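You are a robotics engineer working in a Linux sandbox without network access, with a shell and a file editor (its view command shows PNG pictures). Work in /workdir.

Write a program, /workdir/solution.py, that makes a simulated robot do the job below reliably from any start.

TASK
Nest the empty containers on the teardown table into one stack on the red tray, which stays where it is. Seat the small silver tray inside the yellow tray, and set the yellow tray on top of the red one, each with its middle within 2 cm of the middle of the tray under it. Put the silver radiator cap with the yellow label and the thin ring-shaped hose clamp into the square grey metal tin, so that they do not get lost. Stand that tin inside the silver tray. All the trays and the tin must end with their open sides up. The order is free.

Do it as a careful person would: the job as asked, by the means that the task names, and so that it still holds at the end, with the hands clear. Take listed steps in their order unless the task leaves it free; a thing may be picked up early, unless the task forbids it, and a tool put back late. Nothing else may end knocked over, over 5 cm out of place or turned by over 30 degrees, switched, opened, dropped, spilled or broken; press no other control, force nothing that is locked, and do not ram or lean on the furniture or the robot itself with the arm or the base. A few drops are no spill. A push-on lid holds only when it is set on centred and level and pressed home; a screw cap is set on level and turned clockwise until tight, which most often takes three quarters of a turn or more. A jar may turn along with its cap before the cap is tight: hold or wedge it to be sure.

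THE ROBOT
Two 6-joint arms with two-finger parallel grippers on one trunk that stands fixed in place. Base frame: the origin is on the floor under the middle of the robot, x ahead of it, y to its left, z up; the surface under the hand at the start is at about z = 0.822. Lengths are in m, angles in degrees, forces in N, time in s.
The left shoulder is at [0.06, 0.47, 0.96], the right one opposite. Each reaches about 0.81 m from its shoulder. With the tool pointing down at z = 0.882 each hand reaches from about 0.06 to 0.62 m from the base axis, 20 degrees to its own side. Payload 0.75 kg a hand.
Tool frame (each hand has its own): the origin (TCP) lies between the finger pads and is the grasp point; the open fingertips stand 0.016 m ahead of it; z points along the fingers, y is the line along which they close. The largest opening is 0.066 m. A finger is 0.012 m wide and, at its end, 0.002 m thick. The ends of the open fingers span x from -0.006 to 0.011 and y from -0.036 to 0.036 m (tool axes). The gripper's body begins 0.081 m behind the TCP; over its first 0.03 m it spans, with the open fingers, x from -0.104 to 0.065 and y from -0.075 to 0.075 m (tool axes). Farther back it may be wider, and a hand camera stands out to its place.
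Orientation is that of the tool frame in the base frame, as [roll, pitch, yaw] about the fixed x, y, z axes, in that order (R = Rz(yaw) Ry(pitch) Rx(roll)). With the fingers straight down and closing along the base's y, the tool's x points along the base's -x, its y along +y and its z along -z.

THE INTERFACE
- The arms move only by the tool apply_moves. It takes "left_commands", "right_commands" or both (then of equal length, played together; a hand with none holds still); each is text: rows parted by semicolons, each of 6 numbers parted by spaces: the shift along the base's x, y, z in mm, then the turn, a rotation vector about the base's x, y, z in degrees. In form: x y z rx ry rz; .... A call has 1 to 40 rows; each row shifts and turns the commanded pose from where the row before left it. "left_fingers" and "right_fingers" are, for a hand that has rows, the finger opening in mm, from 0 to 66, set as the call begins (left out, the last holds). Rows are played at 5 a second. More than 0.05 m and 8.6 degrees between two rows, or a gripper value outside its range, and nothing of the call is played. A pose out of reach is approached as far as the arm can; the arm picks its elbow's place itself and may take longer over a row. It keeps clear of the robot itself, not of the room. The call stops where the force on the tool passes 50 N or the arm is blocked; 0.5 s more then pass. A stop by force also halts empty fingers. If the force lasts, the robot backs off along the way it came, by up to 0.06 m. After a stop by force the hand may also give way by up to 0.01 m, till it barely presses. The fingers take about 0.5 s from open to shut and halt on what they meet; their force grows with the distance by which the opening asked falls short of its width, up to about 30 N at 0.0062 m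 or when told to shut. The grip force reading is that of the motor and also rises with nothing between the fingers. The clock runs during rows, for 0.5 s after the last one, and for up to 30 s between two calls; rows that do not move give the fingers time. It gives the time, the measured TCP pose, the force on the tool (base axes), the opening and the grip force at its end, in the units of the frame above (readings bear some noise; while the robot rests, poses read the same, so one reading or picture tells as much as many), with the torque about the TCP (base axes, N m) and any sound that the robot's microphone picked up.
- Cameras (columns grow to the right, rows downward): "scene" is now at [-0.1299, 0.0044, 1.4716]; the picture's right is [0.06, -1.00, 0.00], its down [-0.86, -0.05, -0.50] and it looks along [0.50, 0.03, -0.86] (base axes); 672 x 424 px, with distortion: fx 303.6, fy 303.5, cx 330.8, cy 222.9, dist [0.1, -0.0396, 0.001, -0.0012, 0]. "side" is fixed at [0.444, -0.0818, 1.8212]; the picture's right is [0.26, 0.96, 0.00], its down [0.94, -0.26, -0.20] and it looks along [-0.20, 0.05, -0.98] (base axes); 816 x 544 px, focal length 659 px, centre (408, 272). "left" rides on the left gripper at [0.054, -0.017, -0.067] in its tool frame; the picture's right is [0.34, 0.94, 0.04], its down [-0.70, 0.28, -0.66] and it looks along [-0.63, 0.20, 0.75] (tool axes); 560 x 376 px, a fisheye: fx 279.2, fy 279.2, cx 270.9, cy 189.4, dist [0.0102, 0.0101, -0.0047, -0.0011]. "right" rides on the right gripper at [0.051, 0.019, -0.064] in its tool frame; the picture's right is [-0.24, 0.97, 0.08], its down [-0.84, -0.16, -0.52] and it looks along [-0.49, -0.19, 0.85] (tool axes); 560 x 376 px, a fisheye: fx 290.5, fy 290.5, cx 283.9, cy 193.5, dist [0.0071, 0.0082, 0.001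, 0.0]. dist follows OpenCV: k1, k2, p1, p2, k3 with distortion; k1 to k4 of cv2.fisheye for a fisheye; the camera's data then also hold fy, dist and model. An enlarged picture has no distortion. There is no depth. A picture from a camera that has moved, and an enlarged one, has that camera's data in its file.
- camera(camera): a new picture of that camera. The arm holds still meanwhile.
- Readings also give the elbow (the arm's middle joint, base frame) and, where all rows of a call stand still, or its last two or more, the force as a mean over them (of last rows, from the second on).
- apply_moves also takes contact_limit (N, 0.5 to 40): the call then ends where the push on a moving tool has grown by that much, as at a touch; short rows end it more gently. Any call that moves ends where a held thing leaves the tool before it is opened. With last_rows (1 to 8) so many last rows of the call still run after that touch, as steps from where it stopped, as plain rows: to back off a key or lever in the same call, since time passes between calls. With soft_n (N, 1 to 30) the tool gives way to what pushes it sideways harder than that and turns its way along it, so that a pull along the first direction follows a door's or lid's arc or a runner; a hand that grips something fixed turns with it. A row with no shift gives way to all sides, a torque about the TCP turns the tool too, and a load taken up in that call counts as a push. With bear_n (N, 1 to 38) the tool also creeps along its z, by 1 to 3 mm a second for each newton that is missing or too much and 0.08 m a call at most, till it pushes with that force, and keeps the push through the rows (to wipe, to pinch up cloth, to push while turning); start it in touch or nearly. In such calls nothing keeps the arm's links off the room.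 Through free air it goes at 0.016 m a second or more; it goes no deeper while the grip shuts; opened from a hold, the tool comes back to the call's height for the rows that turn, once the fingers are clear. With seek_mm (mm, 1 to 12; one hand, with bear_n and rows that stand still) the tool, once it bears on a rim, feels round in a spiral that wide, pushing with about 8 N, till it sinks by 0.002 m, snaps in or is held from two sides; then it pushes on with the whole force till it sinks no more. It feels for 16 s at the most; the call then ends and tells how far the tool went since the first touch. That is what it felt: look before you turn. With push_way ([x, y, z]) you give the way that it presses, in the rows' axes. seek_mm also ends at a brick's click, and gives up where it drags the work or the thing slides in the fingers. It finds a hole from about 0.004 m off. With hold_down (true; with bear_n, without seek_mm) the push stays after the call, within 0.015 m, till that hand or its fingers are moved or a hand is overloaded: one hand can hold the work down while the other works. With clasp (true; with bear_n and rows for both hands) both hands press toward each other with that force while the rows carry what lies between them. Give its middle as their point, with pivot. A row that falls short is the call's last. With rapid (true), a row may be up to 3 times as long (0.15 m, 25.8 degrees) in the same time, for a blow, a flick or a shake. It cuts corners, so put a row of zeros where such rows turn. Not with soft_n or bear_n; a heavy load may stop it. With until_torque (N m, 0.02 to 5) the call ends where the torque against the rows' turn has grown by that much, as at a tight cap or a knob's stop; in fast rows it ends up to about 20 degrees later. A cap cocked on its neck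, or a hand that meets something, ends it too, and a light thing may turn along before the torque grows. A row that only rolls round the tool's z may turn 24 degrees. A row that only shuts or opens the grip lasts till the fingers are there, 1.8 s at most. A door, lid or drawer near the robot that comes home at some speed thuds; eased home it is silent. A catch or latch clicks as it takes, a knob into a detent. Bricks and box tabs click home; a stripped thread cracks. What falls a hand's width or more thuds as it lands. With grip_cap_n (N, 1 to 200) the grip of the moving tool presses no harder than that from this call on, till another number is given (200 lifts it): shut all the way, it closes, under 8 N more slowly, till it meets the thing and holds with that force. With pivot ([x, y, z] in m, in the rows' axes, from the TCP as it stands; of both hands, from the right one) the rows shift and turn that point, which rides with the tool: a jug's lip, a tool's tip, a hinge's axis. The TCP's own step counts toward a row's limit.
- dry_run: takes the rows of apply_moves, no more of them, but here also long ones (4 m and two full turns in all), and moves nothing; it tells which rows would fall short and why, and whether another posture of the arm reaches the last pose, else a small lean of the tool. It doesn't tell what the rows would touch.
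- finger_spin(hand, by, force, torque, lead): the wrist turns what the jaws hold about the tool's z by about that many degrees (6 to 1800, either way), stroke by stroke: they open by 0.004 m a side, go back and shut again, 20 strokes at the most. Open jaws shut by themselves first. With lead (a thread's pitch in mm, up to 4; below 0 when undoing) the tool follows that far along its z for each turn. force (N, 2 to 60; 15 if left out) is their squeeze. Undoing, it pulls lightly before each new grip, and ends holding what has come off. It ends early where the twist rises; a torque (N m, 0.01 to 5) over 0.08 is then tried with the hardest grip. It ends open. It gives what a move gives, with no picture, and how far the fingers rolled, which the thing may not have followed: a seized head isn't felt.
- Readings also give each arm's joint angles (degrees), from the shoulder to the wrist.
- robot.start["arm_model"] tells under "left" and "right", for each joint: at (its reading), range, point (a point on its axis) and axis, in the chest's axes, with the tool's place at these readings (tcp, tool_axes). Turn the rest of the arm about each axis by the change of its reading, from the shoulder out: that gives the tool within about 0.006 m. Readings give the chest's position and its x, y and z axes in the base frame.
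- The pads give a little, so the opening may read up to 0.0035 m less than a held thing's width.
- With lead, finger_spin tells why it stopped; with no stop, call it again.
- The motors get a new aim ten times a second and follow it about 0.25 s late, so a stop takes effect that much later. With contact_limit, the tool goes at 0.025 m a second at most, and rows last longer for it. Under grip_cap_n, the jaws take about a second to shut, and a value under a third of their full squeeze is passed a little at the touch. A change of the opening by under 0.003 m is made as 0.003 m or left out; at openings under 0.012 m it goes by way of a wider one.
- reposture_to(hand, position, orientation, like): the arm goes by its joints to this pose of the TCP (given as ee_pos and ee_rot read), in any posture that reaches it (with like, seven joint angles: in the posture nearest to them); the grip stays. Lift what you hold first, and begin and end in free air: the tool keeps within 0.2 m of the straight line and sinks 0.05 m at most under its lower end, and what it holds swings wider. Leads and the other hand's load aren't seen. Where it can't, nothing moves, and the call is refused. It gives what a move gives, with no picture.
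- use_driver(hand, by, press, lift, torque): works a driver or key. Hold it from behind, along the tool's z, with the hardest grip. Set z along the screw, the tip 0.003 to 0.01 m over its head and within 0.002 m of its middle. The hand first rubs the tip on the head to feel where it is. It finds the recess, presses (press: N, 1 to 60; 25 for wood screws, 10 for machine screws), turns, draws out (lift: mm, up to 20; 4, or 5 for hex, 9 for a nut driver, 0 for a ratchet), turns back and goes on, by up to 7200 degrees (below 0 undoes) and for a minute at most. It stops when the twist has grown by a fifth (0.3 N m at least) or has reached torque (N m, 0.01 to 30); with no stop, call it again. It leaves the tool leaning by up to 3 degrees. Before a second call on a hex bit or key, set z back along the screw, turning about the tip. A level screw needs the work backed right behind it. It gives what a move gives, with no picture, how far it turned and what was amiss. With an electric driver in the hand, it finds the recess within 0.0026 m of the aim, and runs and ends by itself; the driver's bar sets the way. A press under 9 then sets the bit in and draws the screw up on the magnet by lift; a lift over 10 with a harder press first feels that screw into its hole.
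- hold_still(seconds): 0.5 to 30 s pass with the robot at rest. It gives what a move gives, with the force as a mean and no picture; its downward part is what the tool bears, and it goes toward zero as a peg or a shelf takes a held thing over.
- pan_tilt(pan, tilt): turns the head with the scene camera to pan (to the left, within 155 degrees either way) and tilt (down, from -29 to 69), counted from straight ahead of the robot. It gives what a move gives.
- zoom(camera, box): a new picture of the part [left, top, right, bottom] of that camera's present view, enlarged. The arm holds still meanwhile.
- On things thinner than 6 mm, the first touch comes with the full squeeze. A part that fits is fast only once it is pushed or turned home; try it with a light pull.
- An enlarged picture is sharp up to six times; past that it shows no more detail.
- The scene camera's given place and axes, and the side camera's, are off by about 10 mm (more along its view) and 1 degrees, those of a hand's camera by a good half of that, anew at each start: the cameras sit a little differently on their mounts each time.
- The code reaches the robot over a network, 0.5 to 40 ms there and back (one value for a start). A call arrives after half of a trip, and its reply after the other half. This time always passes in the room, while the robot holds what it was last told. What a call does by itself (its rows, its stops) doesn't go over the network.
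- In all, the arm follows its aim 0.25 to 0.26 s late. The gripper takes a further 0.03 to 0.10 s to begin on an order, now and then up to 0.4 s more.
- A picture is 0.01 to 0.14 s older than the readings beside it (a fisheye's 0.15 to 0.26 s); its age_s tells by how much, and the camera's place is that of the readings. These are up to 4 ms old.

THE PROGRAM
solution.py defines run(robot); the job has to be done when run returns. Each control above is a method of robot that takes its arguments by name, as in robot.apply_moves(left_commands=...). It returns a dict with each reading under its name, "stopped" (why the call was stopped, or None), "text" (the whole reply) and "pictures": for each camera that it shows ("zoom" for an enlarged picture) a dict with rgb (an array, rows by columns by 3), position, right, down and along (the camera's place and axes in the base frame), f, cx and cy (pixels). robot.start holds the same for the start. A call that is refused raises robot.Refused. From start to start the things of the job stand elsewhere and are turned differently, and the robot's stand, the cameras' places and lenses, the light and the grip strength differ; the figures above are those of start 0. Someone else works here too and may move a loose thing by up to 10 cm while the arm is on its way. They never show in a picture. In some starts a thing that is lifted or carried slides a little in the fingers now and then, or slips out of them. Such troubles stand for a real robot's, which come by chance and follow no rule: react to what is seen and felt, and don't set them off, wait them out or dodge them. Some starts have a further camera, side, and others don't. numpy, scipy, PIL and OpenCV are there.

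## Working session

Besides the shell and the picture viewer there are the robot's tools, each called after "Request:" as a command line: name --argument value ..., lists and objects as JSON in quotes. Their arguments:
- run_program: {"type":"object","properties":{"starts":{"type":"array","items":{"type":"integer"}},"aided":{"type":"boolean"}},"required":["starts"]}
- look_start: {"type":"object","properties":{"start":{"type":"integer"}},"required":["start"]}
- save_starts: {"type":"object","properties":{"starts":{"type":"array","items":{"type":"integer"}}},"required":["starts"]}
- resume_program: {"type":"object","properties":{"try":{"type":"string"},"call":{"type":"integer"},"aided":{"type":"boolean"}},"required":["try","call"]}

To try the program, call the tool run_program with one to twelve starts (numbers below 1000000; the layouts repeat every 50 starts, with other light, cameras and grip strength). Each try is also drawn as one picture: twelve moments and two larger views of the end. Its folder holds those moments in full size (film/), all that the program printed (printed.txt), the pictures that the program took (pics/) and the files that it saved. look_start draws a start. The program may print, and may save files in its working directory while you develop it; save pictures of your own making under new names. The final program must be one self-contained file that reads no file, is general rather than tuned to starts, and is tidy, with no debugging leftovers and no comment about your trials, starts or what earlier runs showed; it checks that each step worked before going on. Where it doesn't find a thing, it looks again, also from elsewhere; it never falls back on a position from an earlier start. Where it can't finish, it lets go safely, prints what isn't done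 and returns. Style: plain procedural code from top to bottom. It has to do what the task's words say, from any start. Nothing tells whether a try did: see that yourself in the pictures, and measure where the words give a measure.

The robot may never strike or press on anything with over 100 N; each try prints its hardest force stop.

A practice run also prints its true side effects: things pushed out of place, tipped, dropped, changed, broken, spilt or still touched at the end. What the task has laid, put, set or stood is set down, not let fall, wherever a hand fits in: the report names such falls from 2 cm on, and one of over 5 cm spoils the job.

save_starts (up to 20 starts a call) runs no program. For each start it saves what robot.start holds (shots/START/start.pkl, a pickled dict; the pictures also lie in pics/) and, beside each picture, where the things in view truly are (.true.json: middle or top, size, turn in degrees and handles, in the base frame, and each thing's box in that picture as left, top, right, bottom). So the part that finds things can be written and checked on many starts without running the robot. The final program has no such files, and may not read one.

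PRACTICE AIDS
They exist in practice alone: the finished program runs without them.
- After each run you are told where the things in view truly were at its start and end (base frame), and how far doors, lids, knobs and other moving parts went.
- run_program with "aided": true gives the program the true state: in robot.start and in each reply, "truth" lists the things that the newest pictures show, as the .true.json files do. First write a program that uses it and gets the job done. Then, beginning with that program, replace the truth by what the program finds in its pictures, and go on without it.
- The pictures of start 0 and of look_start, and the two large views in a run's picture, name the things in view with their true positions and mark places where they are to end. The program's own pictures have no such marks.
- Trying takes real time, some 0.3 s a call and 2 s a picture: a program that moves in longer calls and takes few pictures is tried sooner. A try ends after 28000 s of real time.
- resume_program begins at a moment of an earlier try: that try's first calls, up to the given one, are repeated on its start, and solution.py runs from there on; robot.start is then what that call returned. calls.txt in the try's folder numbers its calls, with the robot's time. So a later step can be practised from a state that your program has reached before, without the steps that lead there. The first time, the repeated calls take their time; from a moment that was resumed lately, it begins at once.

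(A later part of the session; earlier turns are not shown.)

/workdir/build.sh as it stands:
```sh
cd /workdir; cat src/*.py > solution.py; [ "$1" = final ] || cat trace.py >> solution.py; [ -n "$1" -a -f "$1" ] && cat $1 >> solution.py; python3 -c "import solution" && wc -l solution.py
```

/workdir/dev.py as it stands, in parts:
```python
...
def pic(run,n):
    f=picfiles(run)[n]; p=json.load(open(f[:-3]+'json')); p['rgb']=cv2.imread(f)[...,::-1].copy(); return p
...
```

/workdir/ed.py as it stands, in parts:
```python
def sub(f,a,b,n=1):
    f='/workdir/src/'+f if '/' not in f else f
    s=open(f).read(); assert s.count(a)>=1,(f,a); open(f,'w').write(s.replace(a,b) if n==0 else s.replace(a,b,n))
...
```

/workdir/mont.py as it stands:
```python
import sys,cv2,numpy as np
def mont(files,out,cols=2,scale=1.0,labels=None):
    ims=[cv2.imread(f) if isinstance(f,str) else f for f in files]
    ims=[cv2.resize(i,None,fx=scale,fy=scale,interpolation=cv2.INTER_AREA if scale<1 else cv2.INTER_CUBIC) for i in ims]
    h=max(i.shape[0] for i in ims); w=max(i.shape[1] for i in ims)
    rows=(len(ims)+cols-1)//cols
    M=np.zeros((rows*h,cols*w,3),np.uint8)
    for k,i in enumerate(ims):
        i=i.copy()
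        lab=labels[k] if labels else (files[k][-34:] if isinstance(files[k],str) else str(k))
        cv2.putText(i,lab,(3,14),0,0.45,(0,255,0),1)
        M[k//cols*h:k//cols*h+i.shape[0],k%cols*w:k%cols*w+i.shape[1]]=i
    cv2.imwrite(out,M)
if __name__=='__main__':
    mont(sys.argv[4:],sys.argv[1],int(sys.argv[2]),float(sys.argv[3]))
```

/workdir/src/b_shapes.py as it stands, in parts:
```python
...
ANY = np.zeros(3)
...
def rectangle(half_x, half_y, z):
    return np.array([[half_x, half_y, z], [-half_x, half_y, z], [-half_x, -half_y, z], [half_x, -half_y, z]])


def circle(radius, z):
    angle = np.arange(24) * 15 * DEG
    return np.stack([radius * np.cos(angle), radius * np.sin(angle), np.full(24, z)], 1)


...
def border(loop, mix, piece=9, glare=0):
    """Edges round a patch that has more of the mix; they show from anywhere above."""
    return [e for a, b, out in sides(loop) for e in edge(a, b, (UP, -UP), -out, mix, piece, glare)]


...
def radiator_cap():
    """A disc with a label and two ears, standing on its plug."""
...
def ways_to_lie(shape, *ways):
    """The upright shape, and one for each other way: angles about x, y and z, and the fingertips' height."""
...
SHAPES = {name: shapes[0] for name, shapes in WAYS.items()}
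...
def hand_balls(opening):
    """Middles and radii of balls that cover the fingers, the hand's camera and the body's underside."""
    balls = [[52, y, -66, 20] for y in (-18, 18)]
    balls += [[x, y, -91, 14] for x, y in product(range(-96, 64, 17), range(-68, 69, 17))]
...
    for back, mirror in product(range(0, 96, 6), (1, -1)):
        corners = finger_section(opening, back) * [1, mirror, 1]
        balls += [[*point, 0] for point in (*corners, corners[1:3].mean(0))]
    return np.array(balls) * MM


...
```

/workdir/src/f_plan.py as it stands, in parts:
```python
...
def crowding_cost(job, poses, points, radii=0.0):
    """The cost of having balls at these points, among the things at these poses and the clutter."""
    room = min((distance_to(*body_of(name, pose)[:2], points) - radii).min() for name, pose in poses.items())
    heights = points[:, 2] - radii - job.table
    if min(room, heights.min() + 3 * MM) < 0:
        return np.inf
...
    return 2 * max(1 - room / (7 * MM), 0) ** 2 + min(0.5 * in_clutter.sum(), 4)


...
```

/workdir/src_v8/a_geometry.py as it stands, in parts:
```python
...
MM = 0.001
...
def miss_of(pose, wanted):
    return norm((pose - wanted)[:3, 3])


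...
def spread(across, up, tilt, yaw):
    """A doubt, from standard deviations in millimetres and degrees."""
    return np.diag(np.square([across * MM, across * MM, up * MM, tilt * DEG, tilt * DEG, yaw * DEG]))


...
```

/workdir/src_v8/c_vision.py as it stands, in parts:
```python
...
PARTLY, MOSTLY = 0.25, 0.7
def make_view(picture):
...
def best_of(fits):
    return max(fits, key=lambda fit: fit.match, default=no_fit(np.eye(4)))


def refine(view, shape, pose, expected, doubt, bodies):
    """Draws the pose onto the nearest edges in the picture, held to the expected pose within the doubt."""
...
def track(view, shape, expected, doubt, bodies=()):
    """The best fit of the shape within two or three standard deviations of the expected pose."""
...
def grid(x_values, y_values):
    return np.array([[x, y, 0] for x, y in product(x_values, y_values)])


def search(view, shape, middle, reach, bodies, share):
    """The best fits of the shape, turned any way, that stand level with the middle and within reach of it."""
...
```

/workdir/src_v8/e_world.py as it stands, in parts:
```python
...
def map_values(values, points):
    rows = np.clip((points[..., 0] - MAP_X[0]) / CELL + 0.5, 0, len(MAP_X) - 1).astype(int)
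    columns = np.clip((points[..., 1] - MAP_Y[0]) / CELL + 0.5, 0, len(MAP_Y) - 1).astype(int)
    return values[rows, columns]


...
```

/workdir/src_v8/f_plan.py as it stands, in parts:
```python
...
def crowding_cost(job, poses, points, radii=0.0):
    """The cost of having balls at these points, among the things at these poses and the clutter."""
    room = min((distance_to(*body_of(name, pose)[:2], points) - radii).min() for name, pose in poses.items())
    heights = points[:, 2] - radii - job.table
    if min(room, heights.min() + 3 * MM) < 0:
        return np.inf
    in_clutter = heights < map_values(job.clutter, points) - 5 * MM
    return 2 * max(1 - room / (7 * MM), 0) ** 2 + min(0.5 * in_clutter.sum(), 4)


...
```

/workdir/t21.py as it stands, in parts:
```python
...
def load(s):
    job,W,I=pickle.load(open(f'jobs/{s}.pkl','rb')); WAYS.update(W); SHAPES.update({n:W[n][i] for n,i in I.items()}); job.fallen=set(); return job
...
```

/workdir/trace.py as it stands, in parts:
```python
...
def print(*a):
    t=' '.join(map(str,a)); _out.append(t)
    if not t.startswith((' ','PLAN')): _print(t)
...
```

```bash
cd /workdir && cp -r src src_v8 && cat > /tmp/e.py <<'E'
from ed import *
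sub('f_plan.py','''    in_clutter = heights < map_values(job.clutter, points) - 5 * MM
''','''    around = points + grid((-1, 0, 1), (-1, 0, 1))[:, None] * np.reshape(radii, (-1, 1))
    in_clutter = heights < map_values(job.clutter, around).max(0) - 5 * MM
''')
sub('b_shapes.py','''    balls += [[x, y, -91, 14] for x, y in product(range(-96, 64, 17), range(-68, 69, 17))]
''','''    balls += [[x, y, -91, 14] for x, y in product(range(-96, 64, 17), range(-68, 69, 17))]
    balls += [[-96, y, -108, 14] for y in range(-68, 69, 17)]
''')
E
PYTHONPATH=. python3 /tmp/e.py && sh build.sh; export OMP_NUM_THREADS=1; (python3 t21.py $(sed -n '1~2p' /tmp/all) > /tmp/o1 & python3 t21.py $(sed -n '2~2p' /tmp/all) > /tmp/o2; wait); sort -n /tmp/o1 /tmp/o2 | sed 's/([0-9]*s)//g' > b.txt; diff a.txt b.txt | grep '^[<>]' | sort -k2,2n -s | sed 's/  */ /g'; grep -c FAIL a.txt b.txt
```

```text
1508 solution.py
< 0 cap r l0 c0.4 | cla r l0 c0.9 | yel l l21 c1.2 tw10 | sil l l28 c3.8 s0 | tin r l21 c0.5 
> 0 cap r l0 c0.4 | cla r l0 c0.9 | yel l l28 c1.5 tw-10 | sil l l28 c2.3 s0 | tin r l21 c0.6 
< 2 cap r l0 c0.1 | cla r l7 c0.7 | yel l l7 c4.5 RELAY | yel r l21 c1.8 tw-10 | sil l l0 c4.1 RELAY | sil r l28 c1.7 s0 | tin r l7 c0.1 
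> 2 cap r l0 c0.1 | cla r l7 c0.7 | yel l l0 c4.5 RELAY | yel r l21 c1.8 tw-10 | sil l l0 c4.1 RELAY | sil r l28 c1.7 s0 | tin r l7 c0.1 
< 4 cap r l0 c0.1 | cla r l0 c0.6 | yel l l35 c4.6 tw10 | sil r l0 c0.3 s0 | tin r l0 c0.0 
> 4 cap r l0 c0.1 | cla r l0 c0.6 | yel l l14 c5.6 RELAY | yel r l21 c1.2 tw10 | sil r l0 c0.3 s0 | tin r l0 c0.0 
< 5 cap r l14 c0.4 | cla r l14 c1.2 | yel l l14 c0.2 tw-10 | sil l l21 c0.8 s0 | tin r l21 c0.9 
> 5 cap r l14 c0.4 | cla r l14 c1.2 | yel l l21 c0.7 tw-10 | sil l l21 c0.8 s0 | tin r l21 c0.9 
< 8 cap r l0 c0.1 | cla r l0 c0.7 | yel r l14 c0.9 tw10 | sil r l0 c0.3 s0 | tin r l0 c0.0 
> 8 cap r l0 c0.1 | cla r l0 c0.8 | yel r l14 c0.9 tw10 | sil r l0 c0.3 s0 | tin r l0 c0.0 
< 9 cap r l0 c0.0 | cla r l21 c2.2 | yel l l7 c0.1 tw10 | sil l l21 c0.9 s0 | tin r l28 c1.8 
> 9 cap r l0 c0.0 | cla r l21 c2.2 | yel l l14 c0.2 tw-10 | sil l l21 c0.8 s0 | tin r l28 c2.5 
< 13 cap r l0 c0.1 | cla r l7 c0.6 | yel l l28 c1.9 tw-10 | sil l l35 c4.9 s0 | tin r l21 c0.4 
> 13 cap r l7 c0.3 | cla r l7 c0.6 | yel l l28 c2.1 tw-10 | sil l l35 c4.9 s0 | tin r l21 c0.4 
< 14 cap r l7 c0.8 | cla r l0 c0.6 | yel l l7 c0.0 tw-10 | sil l l0 c0.1 s0 | tin r l14 c0.2 
> 14 cap r l7 c0.8 | cla r l0 c0.6 | yel l l14 c0.2 tw-10 | sil l l0 c0.1 s0 | tin r l14 c0.2 
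< 15 cap r l0 c0.0 | cla r l0 c0.6 | yel l l14 c4.6 RELAY | yel r l21 c1.3 tw-10 | sil r l21 c1.6 s0 | tin r l0 c0.0 
> 15 cap r l0 c0.0 | cla r l0 c0.6 | yel l l21 c4.7 RELAY | yel r l21 c1.3 tw-10 | sil r l21 c1.6 s0 | tin r l0 c0.0 
< 30 cap r l0 c0.2 | cla r l0 c0.6 | yel l l14 c5.2 RELAY | yel l l28 c3.0 tw-10 | sil r l35 c5.9 RELAY | sil r l14 c0.9 s0 | tin r l21 c1.0 
> 30 cap r l0 c0.2 | cla r l0 c0.6 | yel l l35 c5.2 tw-10 | sil r l35 c5.9 RELAY | sil r l14 c0.9 s0 | tin r l21 c1.0 
< 80 cap r l0 c0.2 | cla r l0 c0.6 | yel l l14 c6.2 RELAY | yel l l35 c3.6 tw10 | sil l l0 c4.4 RELAY | sil r l28 c1.9 s0 | tin r l21 c0.4 
> 80 cap r l0 c0.2 | cla r l0 c0.6 | yel l l14 c6.4 RELAY | yel l l35 c3.6 tw10 | sil l l0 c4.4 RELAY | sil r l28 c1.9 s0 | tin r l21 c0.4 
< 84 cap r l0 c0.1 | cla r l14 c1.6 | yel l l28 c2.5 tw-10 | sil l l35 c4.1 s0 | tin r l14 c0.2 
> 84 cap r l0 c0.4 | cla r l14 c1.6 | yel l l28 c2.8 tw10 | sil l l0 c5.5 RELAY | sil r l28 c2.7 s0 | tin r l14 c0.2 
< 86 cap r l0 c0.1 | cla r l0 c0.6 | yel l l14 c5.7 RELAY | yel r l28 c1.8 tw-10 | sil l l7 c2.7 RELAY | sil r l0 c0.1 s0 | tin r l14 c0.2 
> 86 cap r l0 c0.1 | cla r l0 c0.6 | yel l l21 c6.1 RELAY | yel r l28 c1.8 tw-10 | sil l l7 c2.7 RELAY | sil r l0 c0.1 s0 | tin r l14 c0.2 
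< 90 cap r l0 c0.1 | cla r l0 c0.6 | yel l l28 c3.4 tw-10 | sil r l21 c1.2 s0 | tin r l21 c0.5 
> 90 cap r l0 c0.1 | cla r l0 c0.7 | yel l l28 c3.4 tw-10 | sil r l21 c1.2 s0 | tin r l21 c0.5 
< 91 cap r l0 c0.1 | cla r l7 c1.1 | yel l l21 c1.1 tw-10 | sil l l21 c0.9 s0 | tin r l14 c0.3 
> 91 cap r l0 c0.1 | cla r l7 c1.1 | yel l l21 c1.3 tw10 | sil l l21 c1.5 s0 | tin r l14 c0.3 
a.txt:1
b.txt:1
```

```bash
cd /workdir && grep FAIL a.txt b.txt; s=$(grep FAIL b.txt | cut -d' ' -f1); ls -la jobs/$s.pkl; OMP_NUM_THREADS=1 python3 -c "
from t21 import *
job=load('$s'); print(job.table,{n:(p[:3,3]/MM).round().tolist() for n,p in job.poses.items()},{n:(SHAPES[n].size/MM).round().tolist() for n in SHAPES})"
```

```text
a.txt:25 cap r l28 c2.9  | cla r l28 c3.7  | yel r l21 c4.1 tw10 | sil r l14 c0.8 s0 FAIL
b.txt:25 cap r l28 c2.9  | cla r l28 c3.7  | yel r l21 c4.1 tw10 | sil r l14 c0.8 s0 FAIL
-rw-r--r-- 1 agent agent 3340777 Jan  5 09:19 jobs/25.pkl
0.8526259236629016 {'red tray': [460.0, -153.0, 853.0], 'yellow tray': [443.0, 90.0, 853.0], 'silver tray': [306.0, 87.0, 853.0], 'tin': [421.0, 39.0, 853.0], 'cap': [306.0, -332.0, 853.0], 'clamp': [296.0, -143.0, 853.0]} {'red tray': [199.0, 139.0, 40.0], 'yellow tray': [193.0, 135.0, 39.0], 'silver tray': [124.0, 95.0, 27.0], 'tin': [92.0, 92.0, 80.0], 'cap': [66.0, 45.0, 26.0], 'clamp': [39.0, 39.0, 12.0]}
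```

```bash
cd /workdir && export OMP_NUM_THREADS=1; python3 t20.py 25 && python3 t21.py 25 && python3 -c "
from t21 import *
job=load('25'); print({n:(p[:3,3]/MM).round().tolist() for n,p in job.poses.items()},SHAPES['tin'].size/MM)"; sh build.sh
```

```text
014_start25 6 56s
25 cap r l0 c0.1 (1s) | cla r l0 c0.6 (0s) | yel r l28 c1.7 tw10(0s) | sil r l7 c0.6 s0(0s) | tin r l7 c0.0 (0s) 
{'red tray': [465.0, -154.0, 835.0], 'yellow tray': [464.0, 93.0, 835.0], 'silver tray': [327.0, 91.0, 835.0], 'tin': [511.0, -415.0, 835.0], 'cap': [308.0, -334.0, 835.0], 'clamp': [306.0, -146.0, 835.0]} [79.7 79.7 69.8]
1508 solution.py
```

Request:
run_program --starts '[30,80,130,134,154,136,150,159]' --aided true

```text
start 30: the program ran to its end; ended at 730 s after 369 calls; force stops 0; side effects: none; picture: runs/027_start30/film.png
truly, at the start (base frame, m): bolt tray middle [0.383, 0.104, 0.831], turned -97.0 degrees; sorting tray middle [0.53, 0.17, 0.837], turned -90.0 degrees; parts tray middle [0.527, -0.093, 0.837], turned -5.0 degrees; radiator cap middle [0.423, -0.241, 0.83], turned -82.0 degrees; screw tin middle [0.529, -0.266, 0.852], turned 94.0 degrees; hose clamp middle [0.355, -0.058, 0.823], turned -40.0 degrees
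truly, at the end (base frame, m): bolt tray middle [0.526, -0.095, 0.875], turned -175.0 degrees; sorting tray middle [0.527, -0.093, 0.877], turned 5.0 degrees; parts tray middle [0.527, -0.093, 0.837], turned -5.0 degrees; radiator cap middle [0.523, -0.097, 0.882], turned -133.0 degrees; screw tin middle [0.522, -0.095, 0.9], turned 95.0 degrees; hose clamp middle [0.509, -0.099, 0.898], turned -46.0 degrees; camshaft middle [0.364, -0.778, 0.841], turned -90.0 degrees; wiring harness middle [0.414, -0.815, 0.855], turned -90.0 degrees; valve spring middle [0.617, 0.435, 0.843], turned 162.0 degrees; rocker arm middle [0.619, 0.533, 0.827], turned -115.0 degrees; timing cover middle [0.574, -0.787, 0.862], turned -110.0 degrees
stopped in row 11 (left hand): the held thing left the tool; the commanded pose is now the measured one
Done.
calls 369 pictures 208 cpu 217

start 80: the program ran to its end; ended at 561 s after 269 calls; force stops 0; side effects: none; picture: runs/027_start80/film.png
truly, at the start (base frame, m): bolt tray middle [0.383, 0.104, 0.831], turned -97.0 degrees; sorting tray middle [0.53, 0.17, 0.837], turned -90.0 degrees; parts tray middle [0.527, -0.093, 0.837], turned -5.0 degrees; radiator cap middle [0.423, -0.241, 0.83], turned -82.0 degrees; screw tin middle [0.529, -0.266, 0.852], turned 94.0 degrees; hose clamp middle [0.355, -0.058, 0.823], turned -40.0 degrees; fitted oil filter middle [0.694, -0.199, 0.907], turned -115.0 degrees; oil filter housing middle [0.694, -0.199, 0.84], turned -115.0 degrees
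truly, at the end (base frame, m): bolt tray middle [0.522, -0.104, 0.875], turned -174.0 degrees; sorting tray middle [0.526, -0.094, 0.877], turned 5.0 degrees; parts tray middle [0.527, -0.093, 0.837], turned -5.0 degrees; radiator cap middle [0.514, -0.107, 0.882], turned -128.0 degrees; screw tin middle [0.517, -0.104, 0.9], turned 96.0 degrees; hose clamp middle [0.509, -0.11, 0.899], turned -44.0 degrees; camshaft middle [0.364, -0.778, 0.841], turned -90.0 degrees; wiring harness middle [0.414, -0.815, 0.855], turned -90.0 degrees; valve spring middle [0.617, 0.435, 0.843], turned 162.0 degrees; rocker arm middle [0.619, 0.533, 0.827], turned -115.0 degrees
Done.
calls 269 pictures 149 cpu 160

start 130: the program ran to its end; ended at 718 s after 374 calls; force stops 0; side effects: none; picture: runs/027_start130/film.png
truly, at the start (base frame, m): bolt tray middle [0.383, 0.104, 0.831], turned -97.0 degrees; sorting tray middle [0.53, 0.17, 0.837], turned -90.0 degrees; parts tray middle [0.527, -0.093, 0.837], turned -5.0 degrees; radiator cap middle [0.423, -0.241, 0.83], turned -82.0 degrees; screw tin middle [0.529, -0.266, 0.852], turned 94.0 degrees; hose clamp middle [0.355, -0.058, 0.823], turned -40.0 degrees; fitted oil filter middle [0.694, -0.199, 0.907], turned -115.0 degrees; oil filter housing middle [0.694, -0.199, 0.84], turned -115.0 degrees
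truly, at the end (base frame, m): bolt tray middle [0.525, -0.092, 0.875], turned -175.0 degrees; sorting tray middle [0.527, -0.092, 0.877], turned 5.0 degrees; parts tray middle [0.527, -0.093, 0.837], turned -5.0 degrees; radiator cap middle [0.516, -0.096, 0.882], turned -131.0 degrees; screw tin middle [0.518, -0.092, 0.9], turned 96.0 degrees; hose clamp middle [0.514, -0.093, 0.899], turned -43.0 degrees; camshaft middle [0.364, -0.778, 0.841], turned -90.0 degrees; wiring harness middle [0.414, -0.815, 0.855], turned -90.0 degrees; valve spring middle [0.617, 0.435, 0.843], turned 162.0 degrees; rocker arm middle [0.619, 0.533, 0.827], turned -115.0 degrees
Done.
calls 374 pictures 216 cpu 315

start 134: the program ran to its end; ended at 453 s after 224 calls; force stops 0; side effects: none; picture: runs/027_start134/film.png
truly, at the start (base frame, m): bolt tray middle [0.35, 0.188, 0.829], turned -87.0 degrees; sorting tray middle [0.504, 0.147, 0.835], turned -96.0 degrees; parts tray middle [0.49, -0.082, 0.835], turned 87.0 degrees; radiator cap middle [0.329, -0.379, 0.828], turned 15.0 degrees; screw tin middle [0.518, -0.299, 0.85], turned 155.0 degrees; hose clamp middle [0.375, -0.178, 0.821], turned 100.0 degrees; fitted oil filter middle [0.666, -0.177, 0.906], turned -67.0 degrees; oil filter housing middle [0.666, -0.177, 0.838], turned -67.0 degrees; wiring harness middle [0.576, -0.531, 0.843], turned -74.0 degrees
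truly, at the end (base frame, m): bolt tray middle [0.485, -0.079, 0.873], turned -104.0 degrees; sorting tray middle [0.493, -0.083, 0.875], turned -104.0 degrees; parts tray middle [0.49, -0.082, 0.835], turned 87.0 degrees; radiator cap middle [0.479, -0.086, 0.88], turned 15.0 degrees; screw tin middle [0.482, -0.082, 0.898], turned 166.0 degrees; hose clamp middle [0.49, -0.073, 0.896], turned 96.0 degrees; camshaft middle [0.306, -0.767, 0.839], turned -93.0 degrees; wiring harness middle [0.354, -0.806, 0.853], turned -93.0 degrees; valve spring middle [0.565, 0.429, 0.841], turned -179.0 degrees; wiring harness middle [0.576, -0.531, 0.843], turned -74.0 degrees; rocker arm middle [0.616, 0.531, 0.826], turned -118.0 degrees; timing cover middle [0.533, -0.774, 0.861], turned -106.0 degrees; maxi fuse middle [0.571, 0.337, 0.82], turned -105.0 degrees
Done.
calls 224 pictures 130 cpu 136

start 154: the program ran to its end; ended at 780 s after 358 calls; force stops 0; side effects: none; picture: runs/027_start154/film.png
truly, at the start (base frame, m): bolt tray middle [0.308, 0.043, 0.826], turned -95.0 degrees; sorting tray middle [0.449, 0.223, 0.832], turned -89.0 degrees; parts tray middle [0.436, -0.166, 0.832], turned -28.0 degrees; radiator cap middle [0.301, -0.326, 0.825], turned 7.0 degrees; screw tin middle [0.404, -0.46, 0.847], turned 5.0 degrees; hose clamp middle [0.28, -0.222, 0.818], turned -11.0 degrees; fitted oil filter middle [0.6, -0.284, 0.902], turned -109.0 degrees; piston tray middle [0.61, 0.138, 0.827], turned -94.0 degrees; oil filter housing middle [0.6, -0.284, 0.835], turned -109.0 degrees
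truly, at the end (base frame, m): bolt tray middle [0.437, -0.167, 0.87], turned -58.0 degrees; sorting tray middle [0.438, -0.166, 0.872], turned -58.0 degrees; parts tray middle [0.436, -0.166, 0.832], turned -28.0 degrees; radiator cap middle [0.326, -0.366, 0.823], turned 18.0 degrees; screw tin middle [0.436, -0.168, 0.895], turned 32.0 degrees; hose clamp middle [0.445, -0.153, 0.87], turned 102.0 degrees; camshaft middle [0.234, -0.823, 0.836], turned -94.0 degrees; wiring harness middle [0.282, -0.863, 0.85], turned -94.0 degrees; valve spring middle [0.536, 0.371, 0.838], turned -148.0 degrees; wiring harness middle [0.571, -0.597, 0.839], turned -120.0 degrees; rocker arm middle [0.576, 0.467, 0.822], turned -119.0 degrees; timing cover middle [0.468, -0.829, 0.857], turned -119.0 degrees; valve lifter middle [0.611, 0.623, 0.825], turned 44.0 degrees; flange bolt middle [0.627, 0.5, 0.818], turned -179.0 degrees; flange bolt middle [0.632, 0.443, 0.818], turned -60.0 degrees
stopped in row 9 (right hand): the held thing left the tool; the commanded pose is now the measured one
stopped in row 11 (right hand): the held thing left the tool; the commanded pose is now the measured one
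no plan for cap
no plan for cap
stopped in row 11 (left hand): the held thing left the tool; the commanded pose is now the measured one
no plan for cap
no plan for cap
stopped in row 13 (right hand): the held thing left the tool; the commanded pose is now the measured one
no plan for cap
stopped in row 10 (right hand): the held thing left the tool; the commanded pose is now the measured one
no plan for cap
no plan for cap
no plan for cap
no plan for cap
Not done: the cap is not in its place at the tin
calls 358 pictures 206 cpu 268

start 136: the program ran to its end; ended at 580 s after 284 calls; force stops 0; side effects: none; picture: runs/027_start136/film.png
truly, at the start (base frame, m): bolt tray middle [0.345, 0.177, 0.844], turned -85.0 degrees; sorting tray middle [0.491, 0.161, 0.85], turned -92.0 degrees; parts tray middle [0.537, -0.114, 0.85], turned -103.0 degrees; radiator cap middle [0.399, -0.247, 0.843], turned -27.0 degrees; screw tin middle [0.412, -0.385, 0.865], turned -138.0 degrees; hose clamp middle [0.362, -0.163, 0.836], turned -86.0 degrees; fitted oil filter middle [0.708, -0.208, 0.92], turned -63.0 degrees; maxi fuse middle [0.543, 0.316, 0.834], turned -119.0 degrees
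truly, at the end (base frame, m): bolt tray middle [0.535, -0.113, 0.888], turned -111.0 degrees; sorting tray middle [0.538, -0.114, 0.89], turned -112.0 degrees; parts tray middle [0.538, -0.114, 0.85], turned -103.0 degrees; radiator cap middle [0.53, -0.114, 0.895], turned 22.0 degrees; screw tin middle [0.531, -0.113, 0.913], turned -111.0 degrees; hose clamp middle [0.536, -0.122, 0.912], turned -71.0 degrees; camshaft middle [0.387, -0.793, 0.854], turned -87.0 degrees; wiring harness middle [0.439, -0.827, 0.868], turned -87.0 degrees; rocker arm middle [0.571, 0.529, 0.84], turned -112.0 degrees; valve spring middle [0.573, 0.394, 0.856], turned -136.0 degrees; maxi fuse middle [0.543, 0.316, 0.834], turned -119.0 degrees; flange bolt middle [0.63, 0.512, 0.836], turned -53.0 degrees; flange bolt middle [0.618, 0.568, 0.836], turned -172.0 degrees; relay middle [0.637, 0.446, 0.848], turned 176.0 degrees; valve lifter middle [0.587, 0.688, 0.843], turned 51.0 degrees
stopped in row 8 (left hand): the held thing left the tool; the commanded pose is now the measured one
the silver tray is not between the fingers
Done.
calls 284 pictures 159 cpu 169

start 150: the program ran to its end; ended at 465 s after 221 calls; force stops 0; side effects: none; picture: runs/027_start150/film.png
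truly, at the start (base frame, m): bolt tray middle [0.349, 0.233, 0.836], turned -84.0 degrees; sorting tray middle [0.493, 0.188, 0.842], turned -87.0 degrees; parts tray middle [0.473, -0.041, 0.842], turned -87.0 degrees; radiator cap middle [0.352, -0.197, 0.835], turned -141.0 degrees; screw tin middle [0.384, -0.293, 0.857], turned -70.0 degrees; hose clamp middle [0.341, 0.006, 0.828], turned 126.0 degrees
truly, at the end (base frame, m): bolt tray middle [0.469, -0.041, 0.88], turned -96.0 degrees; sorting tray middle [0.475, -0.042, 0.882], turned -97.0 degrees; parts tray middle [0.473, -0.041, 0.842], turned -87.0 degrees; radiator cap middle [0.468, -0.046, 0.887], turned -140.0 degrees; screw tin middle [0.467, -0.041, 0.905], turned -96.0 degrees; hose clamp middle [0.463, -0.027, 0.904], turned 124.0 degrees; camshaft middle [0.37, -0.748, 0.846], turned -87.0 degrees; wiring harness middle [0.422, -0.783, 0.86], turned -87.0 degrees; valve spring middle [0.549, 0.469, 0.848], turned -137.0 degrees; rocker arm middle [0.554, 0.569, 0.832], turned -100.0 degrees; relay middle [0.603, 0.493, 0.84], turned 146.0 degrees; flange bolt middle [0.609, 0.611, 0.828], turned -173.0 degrees; flange bolt middle [0.632, 0.552, 0.828], turned -28.0 degrees
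Done.
calls 221 pictures 122 cpu 143

start 159: the program ran to its end; ended at 468 s after 229 calls; force stops 0; side effects: none; picture: runs/027_start159/film.png
truly, at the start (base frame, m): bolt tray middle [0.363, 0.248, 0.833], turned -80.0 degrees; sorting tray middle [0.496, 0.298, 0.839], turned -77.0 degrees; parts tray middle [0.504, 0.015, 0.839], turned -81.0 degrees; radiator cap middle [0.394, -0.145, 0.832], turned 99.0 degrees; screw tin middle [0.48, -0.278, 0.854], turned 36.0 degrees; hose clamp middle [0.362, 0.054, 0.825], turned -46.0 degrees
truly, at the end (base frame, m): bolt tray middle [0.505, 0.019, 0.877], turned -72.0 degrees; sorting tray middle [0.504, 0.015, 0.879], turned -72.0 degrees; parts tray middle [0.504, 0.015, 0.839], turned -81.0 degrees; radiator cap middle [0.5, 0.015, 0.884], turned 63.0 degrees; screw tin middle [0.502, 0.016, 0.902], turned 17.0 degrees; hose clamp middle [0.51, 0.027, 0.9], turned -60.0 degrees; camshaft middle [0.454, -0.691, 0.843], turned -84.0 degrees; valve spring middle [0.577, 0.523, 0.845], turned -118.0 degrees; rocker arm middle [0.548, 0.634, 0.83], turned -117.0 degrees; wiring harness middle [0.508, -0.722, 0.857], turned -84.0 degrees; relay middle [0.631, 0.532, 0.838], turned 160.0 degrees
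Done.
calls 229 pictures 127 cpu 134
```

```bash
cd /workdir && grep "^PLAN\|^[a-z]\|fit cap" runs/027_start154/trace.txt | sed 's/  */ /g; s/from guess.*//; s/; the comm.*//' | cut -c1-130 | head -24; python3 - <<'E'
import pickle
L=pickle.load(open('/workdir/runs/027_start154/log.pkl','rb')); last=None
for i,(k,a,o) in enumerate(L['rec']):
    for t in (o.get('truth') or []) if not isinstance(o,str) else []:
        if t['name']=='radiator cap':
            s=(t['centre'],t['tilt'],t['yaw'],t['foot_top_z'])
            if s!=last: print(i+1,s)
            last=s
E
grep "^PLAN\|^[a-z]" runs/027_start130/trace.txt | sed 's/  */ /g' | cut -c1-130
```

```text
 #13 fit cap m0.69 w0 [ 291.1 -314.2 812.8] yaw 8.0 tilt 1.1 
PLAN cap right -> tin lean 0 cost 0.1 carry 44-102 grip [ 4.4 0.0 27.0] goal [ 398.5 -449.5 861.6] yaw 51 0s
stopped in row 9 (right hand): the held thing left the tool
 #33 fit cap m0.69 w0 [ 282.9 -295.6 819.9] yaw 17.6 tilt 0.6 
 #37 fit cap m0.72 w0 [ 286.3 -298.1 815.0] yaw 18.3 tilt 1.5 
PLAN cap right -> tin lean 0 cost 1.1 carry 44-102 grip [ 4.4 0.0 27.0] goal [ 397.1 -448.2 861.6] yaw 51 1s
stopped in row 11 (right hand): the held thing left the tool
 #56 fit cap m0.37 w0 [ 286.8 -330.7 847.3] yaw 14.7 tilt 4.8 
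 #60 fit cap m0.43 w1 [ 318.9 -355.3 812.5] yaw 14.1 tilt 2.5 
 #61 fit cap m0.52 w1 [ 322.6 -360.5 803.6] yaw -160.9 tilt 7.3 
 #62 fit cap m0.48 w1 [ 314.1 -352.3 818.8] yaw -166.2 tilt 4.6 
 #63 fit cap m0.44 w1 [ 301.1 -339.3 841.2] yaw 13.4 tilt 1.8 
 #64 fit cap m0.37 w1 [ 294.9 -333.5 851.8] yaw 24.7 tilt 0.8 
 #65 fit cap m0.39 w1 [ 297.3 -336.1 846.4] yaw -167.6 tilt 3.1 
no plan for cap
PLAN clamp right -> tin lean 0 cost 0.6 carry 72-102 grip [ 4.4 0.0 19.0] goal [ 397.0 -448.1 861.6] yaw -39 0s
 #91 fit cap m0.54 w1 [ 322.2 -360.6 803.9] yaw -162.2 tilt 7.9 
no plan for cap
PLAN yellow tray left -> None lean 14 cost 5.3 carry 60-72 grip [-98.0 0.4 27.6] goal [425.7 96.2 816.6] yaw -91 14s
stopped in row 11 (left hand): the held thing left the tool
 #113 fit cap m0.54 w1 [ 322.3 -360.6 803.9] yaw -162.2 tilt 7.9 
no plan for cap
PLAN yellow tray left -> None lean 0 cost 5.6 carry 60-60 grip [ 4.4 -68.0 27.0] goal [430.3 130.3 816.6] yaw -93 15s
 #152 fit cap m0.55 w1 [ 321.9 -360.3 804.3] yaw -162.0 tilt 7.9 
1 ([0.301, -0.326, 0.825], 0, 7.0, [0.812, 0.837])
23 ([0.301, -0.325, 0.825], 0, 7.0, [0.812, 0.838])
24 ([0.295, -0.309, 0.825], 0, 18.0, [0.812, 0.837])
47 ([0.326, -0.366, 0.823], 175, 18.0, [0.808, 0.839])
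PLAN cap right -> tin lean 0 cost 0.2 carry 102-102 grip [ 4.4 0.0 27.0] goal [ 526.5 -259.1 846.4] yaw 50 0s
PLAN clamp right -> tin lean 0 cost 0.6 carry 73-102 grip [ 4.4 0.0 19.0] goal [ 525.3 -258.4 846.4] yaw -40 0s
PLAN yellow tray left -> None lean 7 cost 6.0 carry 60-60 grip [-2.4 68.0 27.4] goal [459.8 399.3 801.4] yaw -178 12s
PLAN yellow tray left -> red tray lean 35 cost 3.9 carry 29-102 grip [ 98.1 -12.8 21.6] goal [520.7 -85.6 841.5] yaw -174 0s
PLAN silver tray right -> None lean 21 cost 4.3 carry 74-115 grip [-1.6 48.0 26.5] goal [ 527.0 -432.9 801.4] yaw 9 6s
PLAN silver tray right -> yellow tray lean 7 cost 0.3 carry 102-115 grip [-63.0 2.4 26.4] goal [517.8 -85.2 846.9] yaw 6 0s
PLAN tin right -> silver tray lean 21 cost 0.5 carry 115-115 grip [ -1.6 -37.9 62.5] goal [514.3 -85.0 850.9] yaw 6 0s
calls 374 pictures 216 cpu 315
```

```bash
cd /workdir && OMP_NUM_THREADS=1 python3 -c "
from dev import *
run='027_start154'; F=pickle.load(open(f'runs/{run}/log.pkl','rb'))['fits']; ims=[]
for n in (61,91):
    g=[g for g in F if g['n']==n and g['kind']=='close'][0]; im=pic(run,n)['rgb'][...,::-1]; m,r=g['px']; c=m.mean(0).astype(int)
    im=cv2.resize(im[c[1]-80:c[1]+80,c[0]-80:c[0]+80],None,fx=3.5,fy=3.5,interpolation=cv2.INTER_CUBIC)
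    if n==91:
        for q in m: cv2.circle(im,tuple(((q-c+80.5)*3.5*16-8).astype(int)),24,(0,0,255),-1,cv2.LINE_AA,4)
    ims.append(im)
mont(ims,'v/a.png',2,1.0,['61','91'])"
```

```text
(no output)
```

View /workdir/v/a.png

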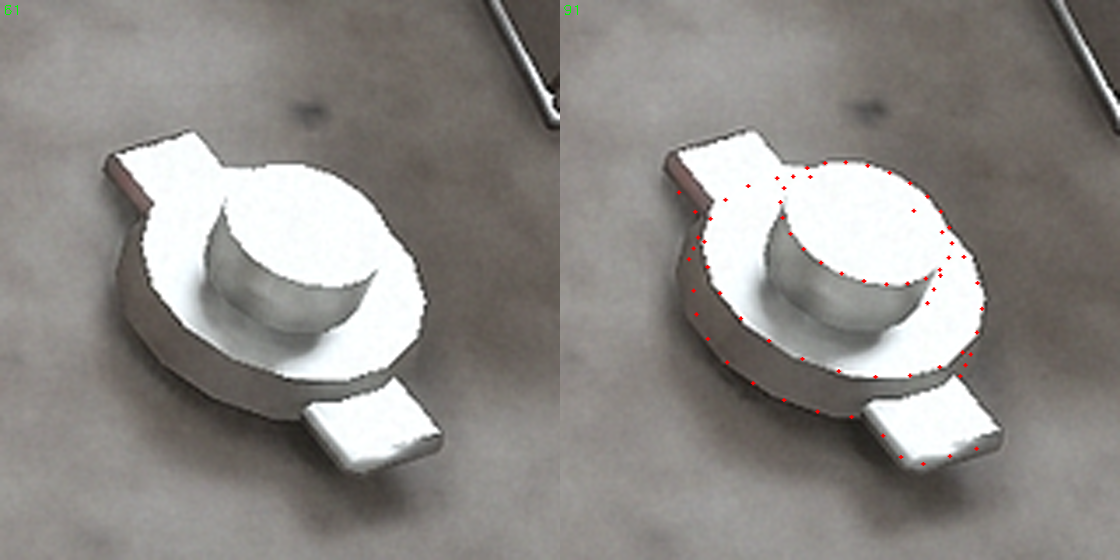

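```bash
cd /workdir && cat > t44.py <<'E'
from dev import *
def mk(z):
    s=radiator_cap()
    if z: s.edges=np.r_[s.edges,np.array([e for e in border(rectangle(31.4, 7.4, z), ANY, 4.5) if abs(e[0][0]) > 24 * MM])]
    return ways_to_lie(s,(180,0,0,4),(56, 0, -28, 4), (56, 0, 0, 4), (56, 0, 28, 4))
V=[mk(z) for z in (0,17.5,16.7,16)]; np.set_printoptions(precision=2)
up={0:[],1:[]}
for f in sorted(glob.glob('runs/0*/log.pkl')):
    run=f[5:-8]
    if int(run[:3])<15: continue
    F=pickle.load(open(f,'rb'))['fits']; T=open(f[:-7]+'trace.txt').read()
    import re
    for n,m,w in re.findall(r'#(\d+) fit cap +m(\S+) w([1-4])',T)[:40]:
        if float(m)<0.5 or run=='027_start154' and int(n)>100: continue
        g=[g for g in F if g['n']==int(n) and g['kind']=='close'][0]; v=make_view(pic(run,int(n))); v.pose=g['cam']
        r=[best_of(search(v,W[int(w)],g['pose'][:3,3],0.02,g['bodies'],PARTLY)+[track(v,W[int(w)],g['pose'],spread(3,3,3,3),g['bodies'])]) for W in V]
        print(run,n,'w'+w,m,np.array([x.match for x in r]))
    if int(run[:3])>=25:
        for g in [g for g in F if g['name']=='cap' and g['match']>0.5][:12:2]:
            v=make_view(pic(run,g['n'])); v.pose=g['cam']
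            r=[refine(v,W[0],g['pose'],g['pose'],spread(3,3,2,2),g['bodies']) for W in V]
            up[v.model=='fisheye'].append([x.match for x in r]+[miss_of(r[2].pose,r[0].pose)/MM])
for k in up: print('upright',k,len(up[k]),np.mean(up[k],0),np.percentile(up[k],10,0))
E
OMP_NUM_THREADS=1 python3 t44.py
```

```text
019_start107 195 w3 0.60 [0.63 0.63 0.63 0.63]
019_start109 245 w4 0.52 [0.59 0.59 0.59 0.59]
019_start109 248 w3 0.51 [0.42 0.42 0.43 0.43]
019_start57 265 w2 0.59 [0.55 0.57 0.58 0.54]
020_start103 291 w1 0.55 [0.51 0.43 0.41 0.49]
020_start103 309 w1 0.59 [0.59 0.49 0.44 0.49]
020_start103 316 w1 0.50 [0.53 0.54 0.52 0.49]
020_start103 317 w1 0.50 [0.44 0.49 0.49 0.47]
020_start103 374 w1 0.54 [0.51 0.46 0.53 0.49]
020_start103 425 w1 0.51 [0.54 0.42 0.47 0.48]
027_start154 61 w1 0.52 [0.54 0.47 0.47 0.49]
027_start154 91 w1 0.54 [0.54 0.45 0.46 0.49]
upright 0 51 [0.67 0.65 0.65 0.65 0.22] [0.61 0.61 0.61 0.60 0.04]
upright 1 75 [0.63 0.62 0.62 0.61 0.32] [0.56 0.57 0.56 0.54 0.06]
```

```bash
cd /workdir && sed -i 's/(0,17.5,16.7,16)/(0,15.4,14.8,14.2)/' t44.py && OMP_NUM_THREADS=1 python3 t44.py; grep -h "cap" runs/020_start103/printed.txt | head
```

```text
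019_start107 195 w3 0.60 [0.63 0.63 0.63 0.63]
019_start109 245 w4 0.52 [0.59 0.59 0.59 0.59]
019_start109 248 w3 0.51 [0.42 0.40 0.40 0.43]
019_start57 265 w2 0.59 [0.55 0.57 0.55 0.55]
020_start103 291 w1 0.55 [0.51 0.48 0.45 0.43]
020_start103 309 w1 0.59 [0.59 0.48 0.46 0.49]
020_start103 316 w1 0.50 [0.53 0.46 0.49 0.46]
020_start103 317 w1 0.50 [0.44 0.44 0.46 0.47]
020_start103 374 w1 0.54 [0.51 0.47 0.46 0.48]
020_start103 425 w1 0.51 [0.54 0.43 0.47 0.50]
027_start154 61 w1 0.52 [0.54 0.50 0.50 0.52]
027_start154 91 w1 0.54 [0.54 0.50 0.48 0.51]
upright 0 51 [0.67 0.65 0.64 0.63 0.25] [0.61 0.58 0.57 0.58 0.03]
upright 1 75 [0.63 0.61 0.61 0.61 0.33] [0.56 0.54 0.54 0.55 0.05]
the cap is not where it was
no plan for cap
no plan for cap
no plan for cap
Not done: the cap is not in its place at the tin
```

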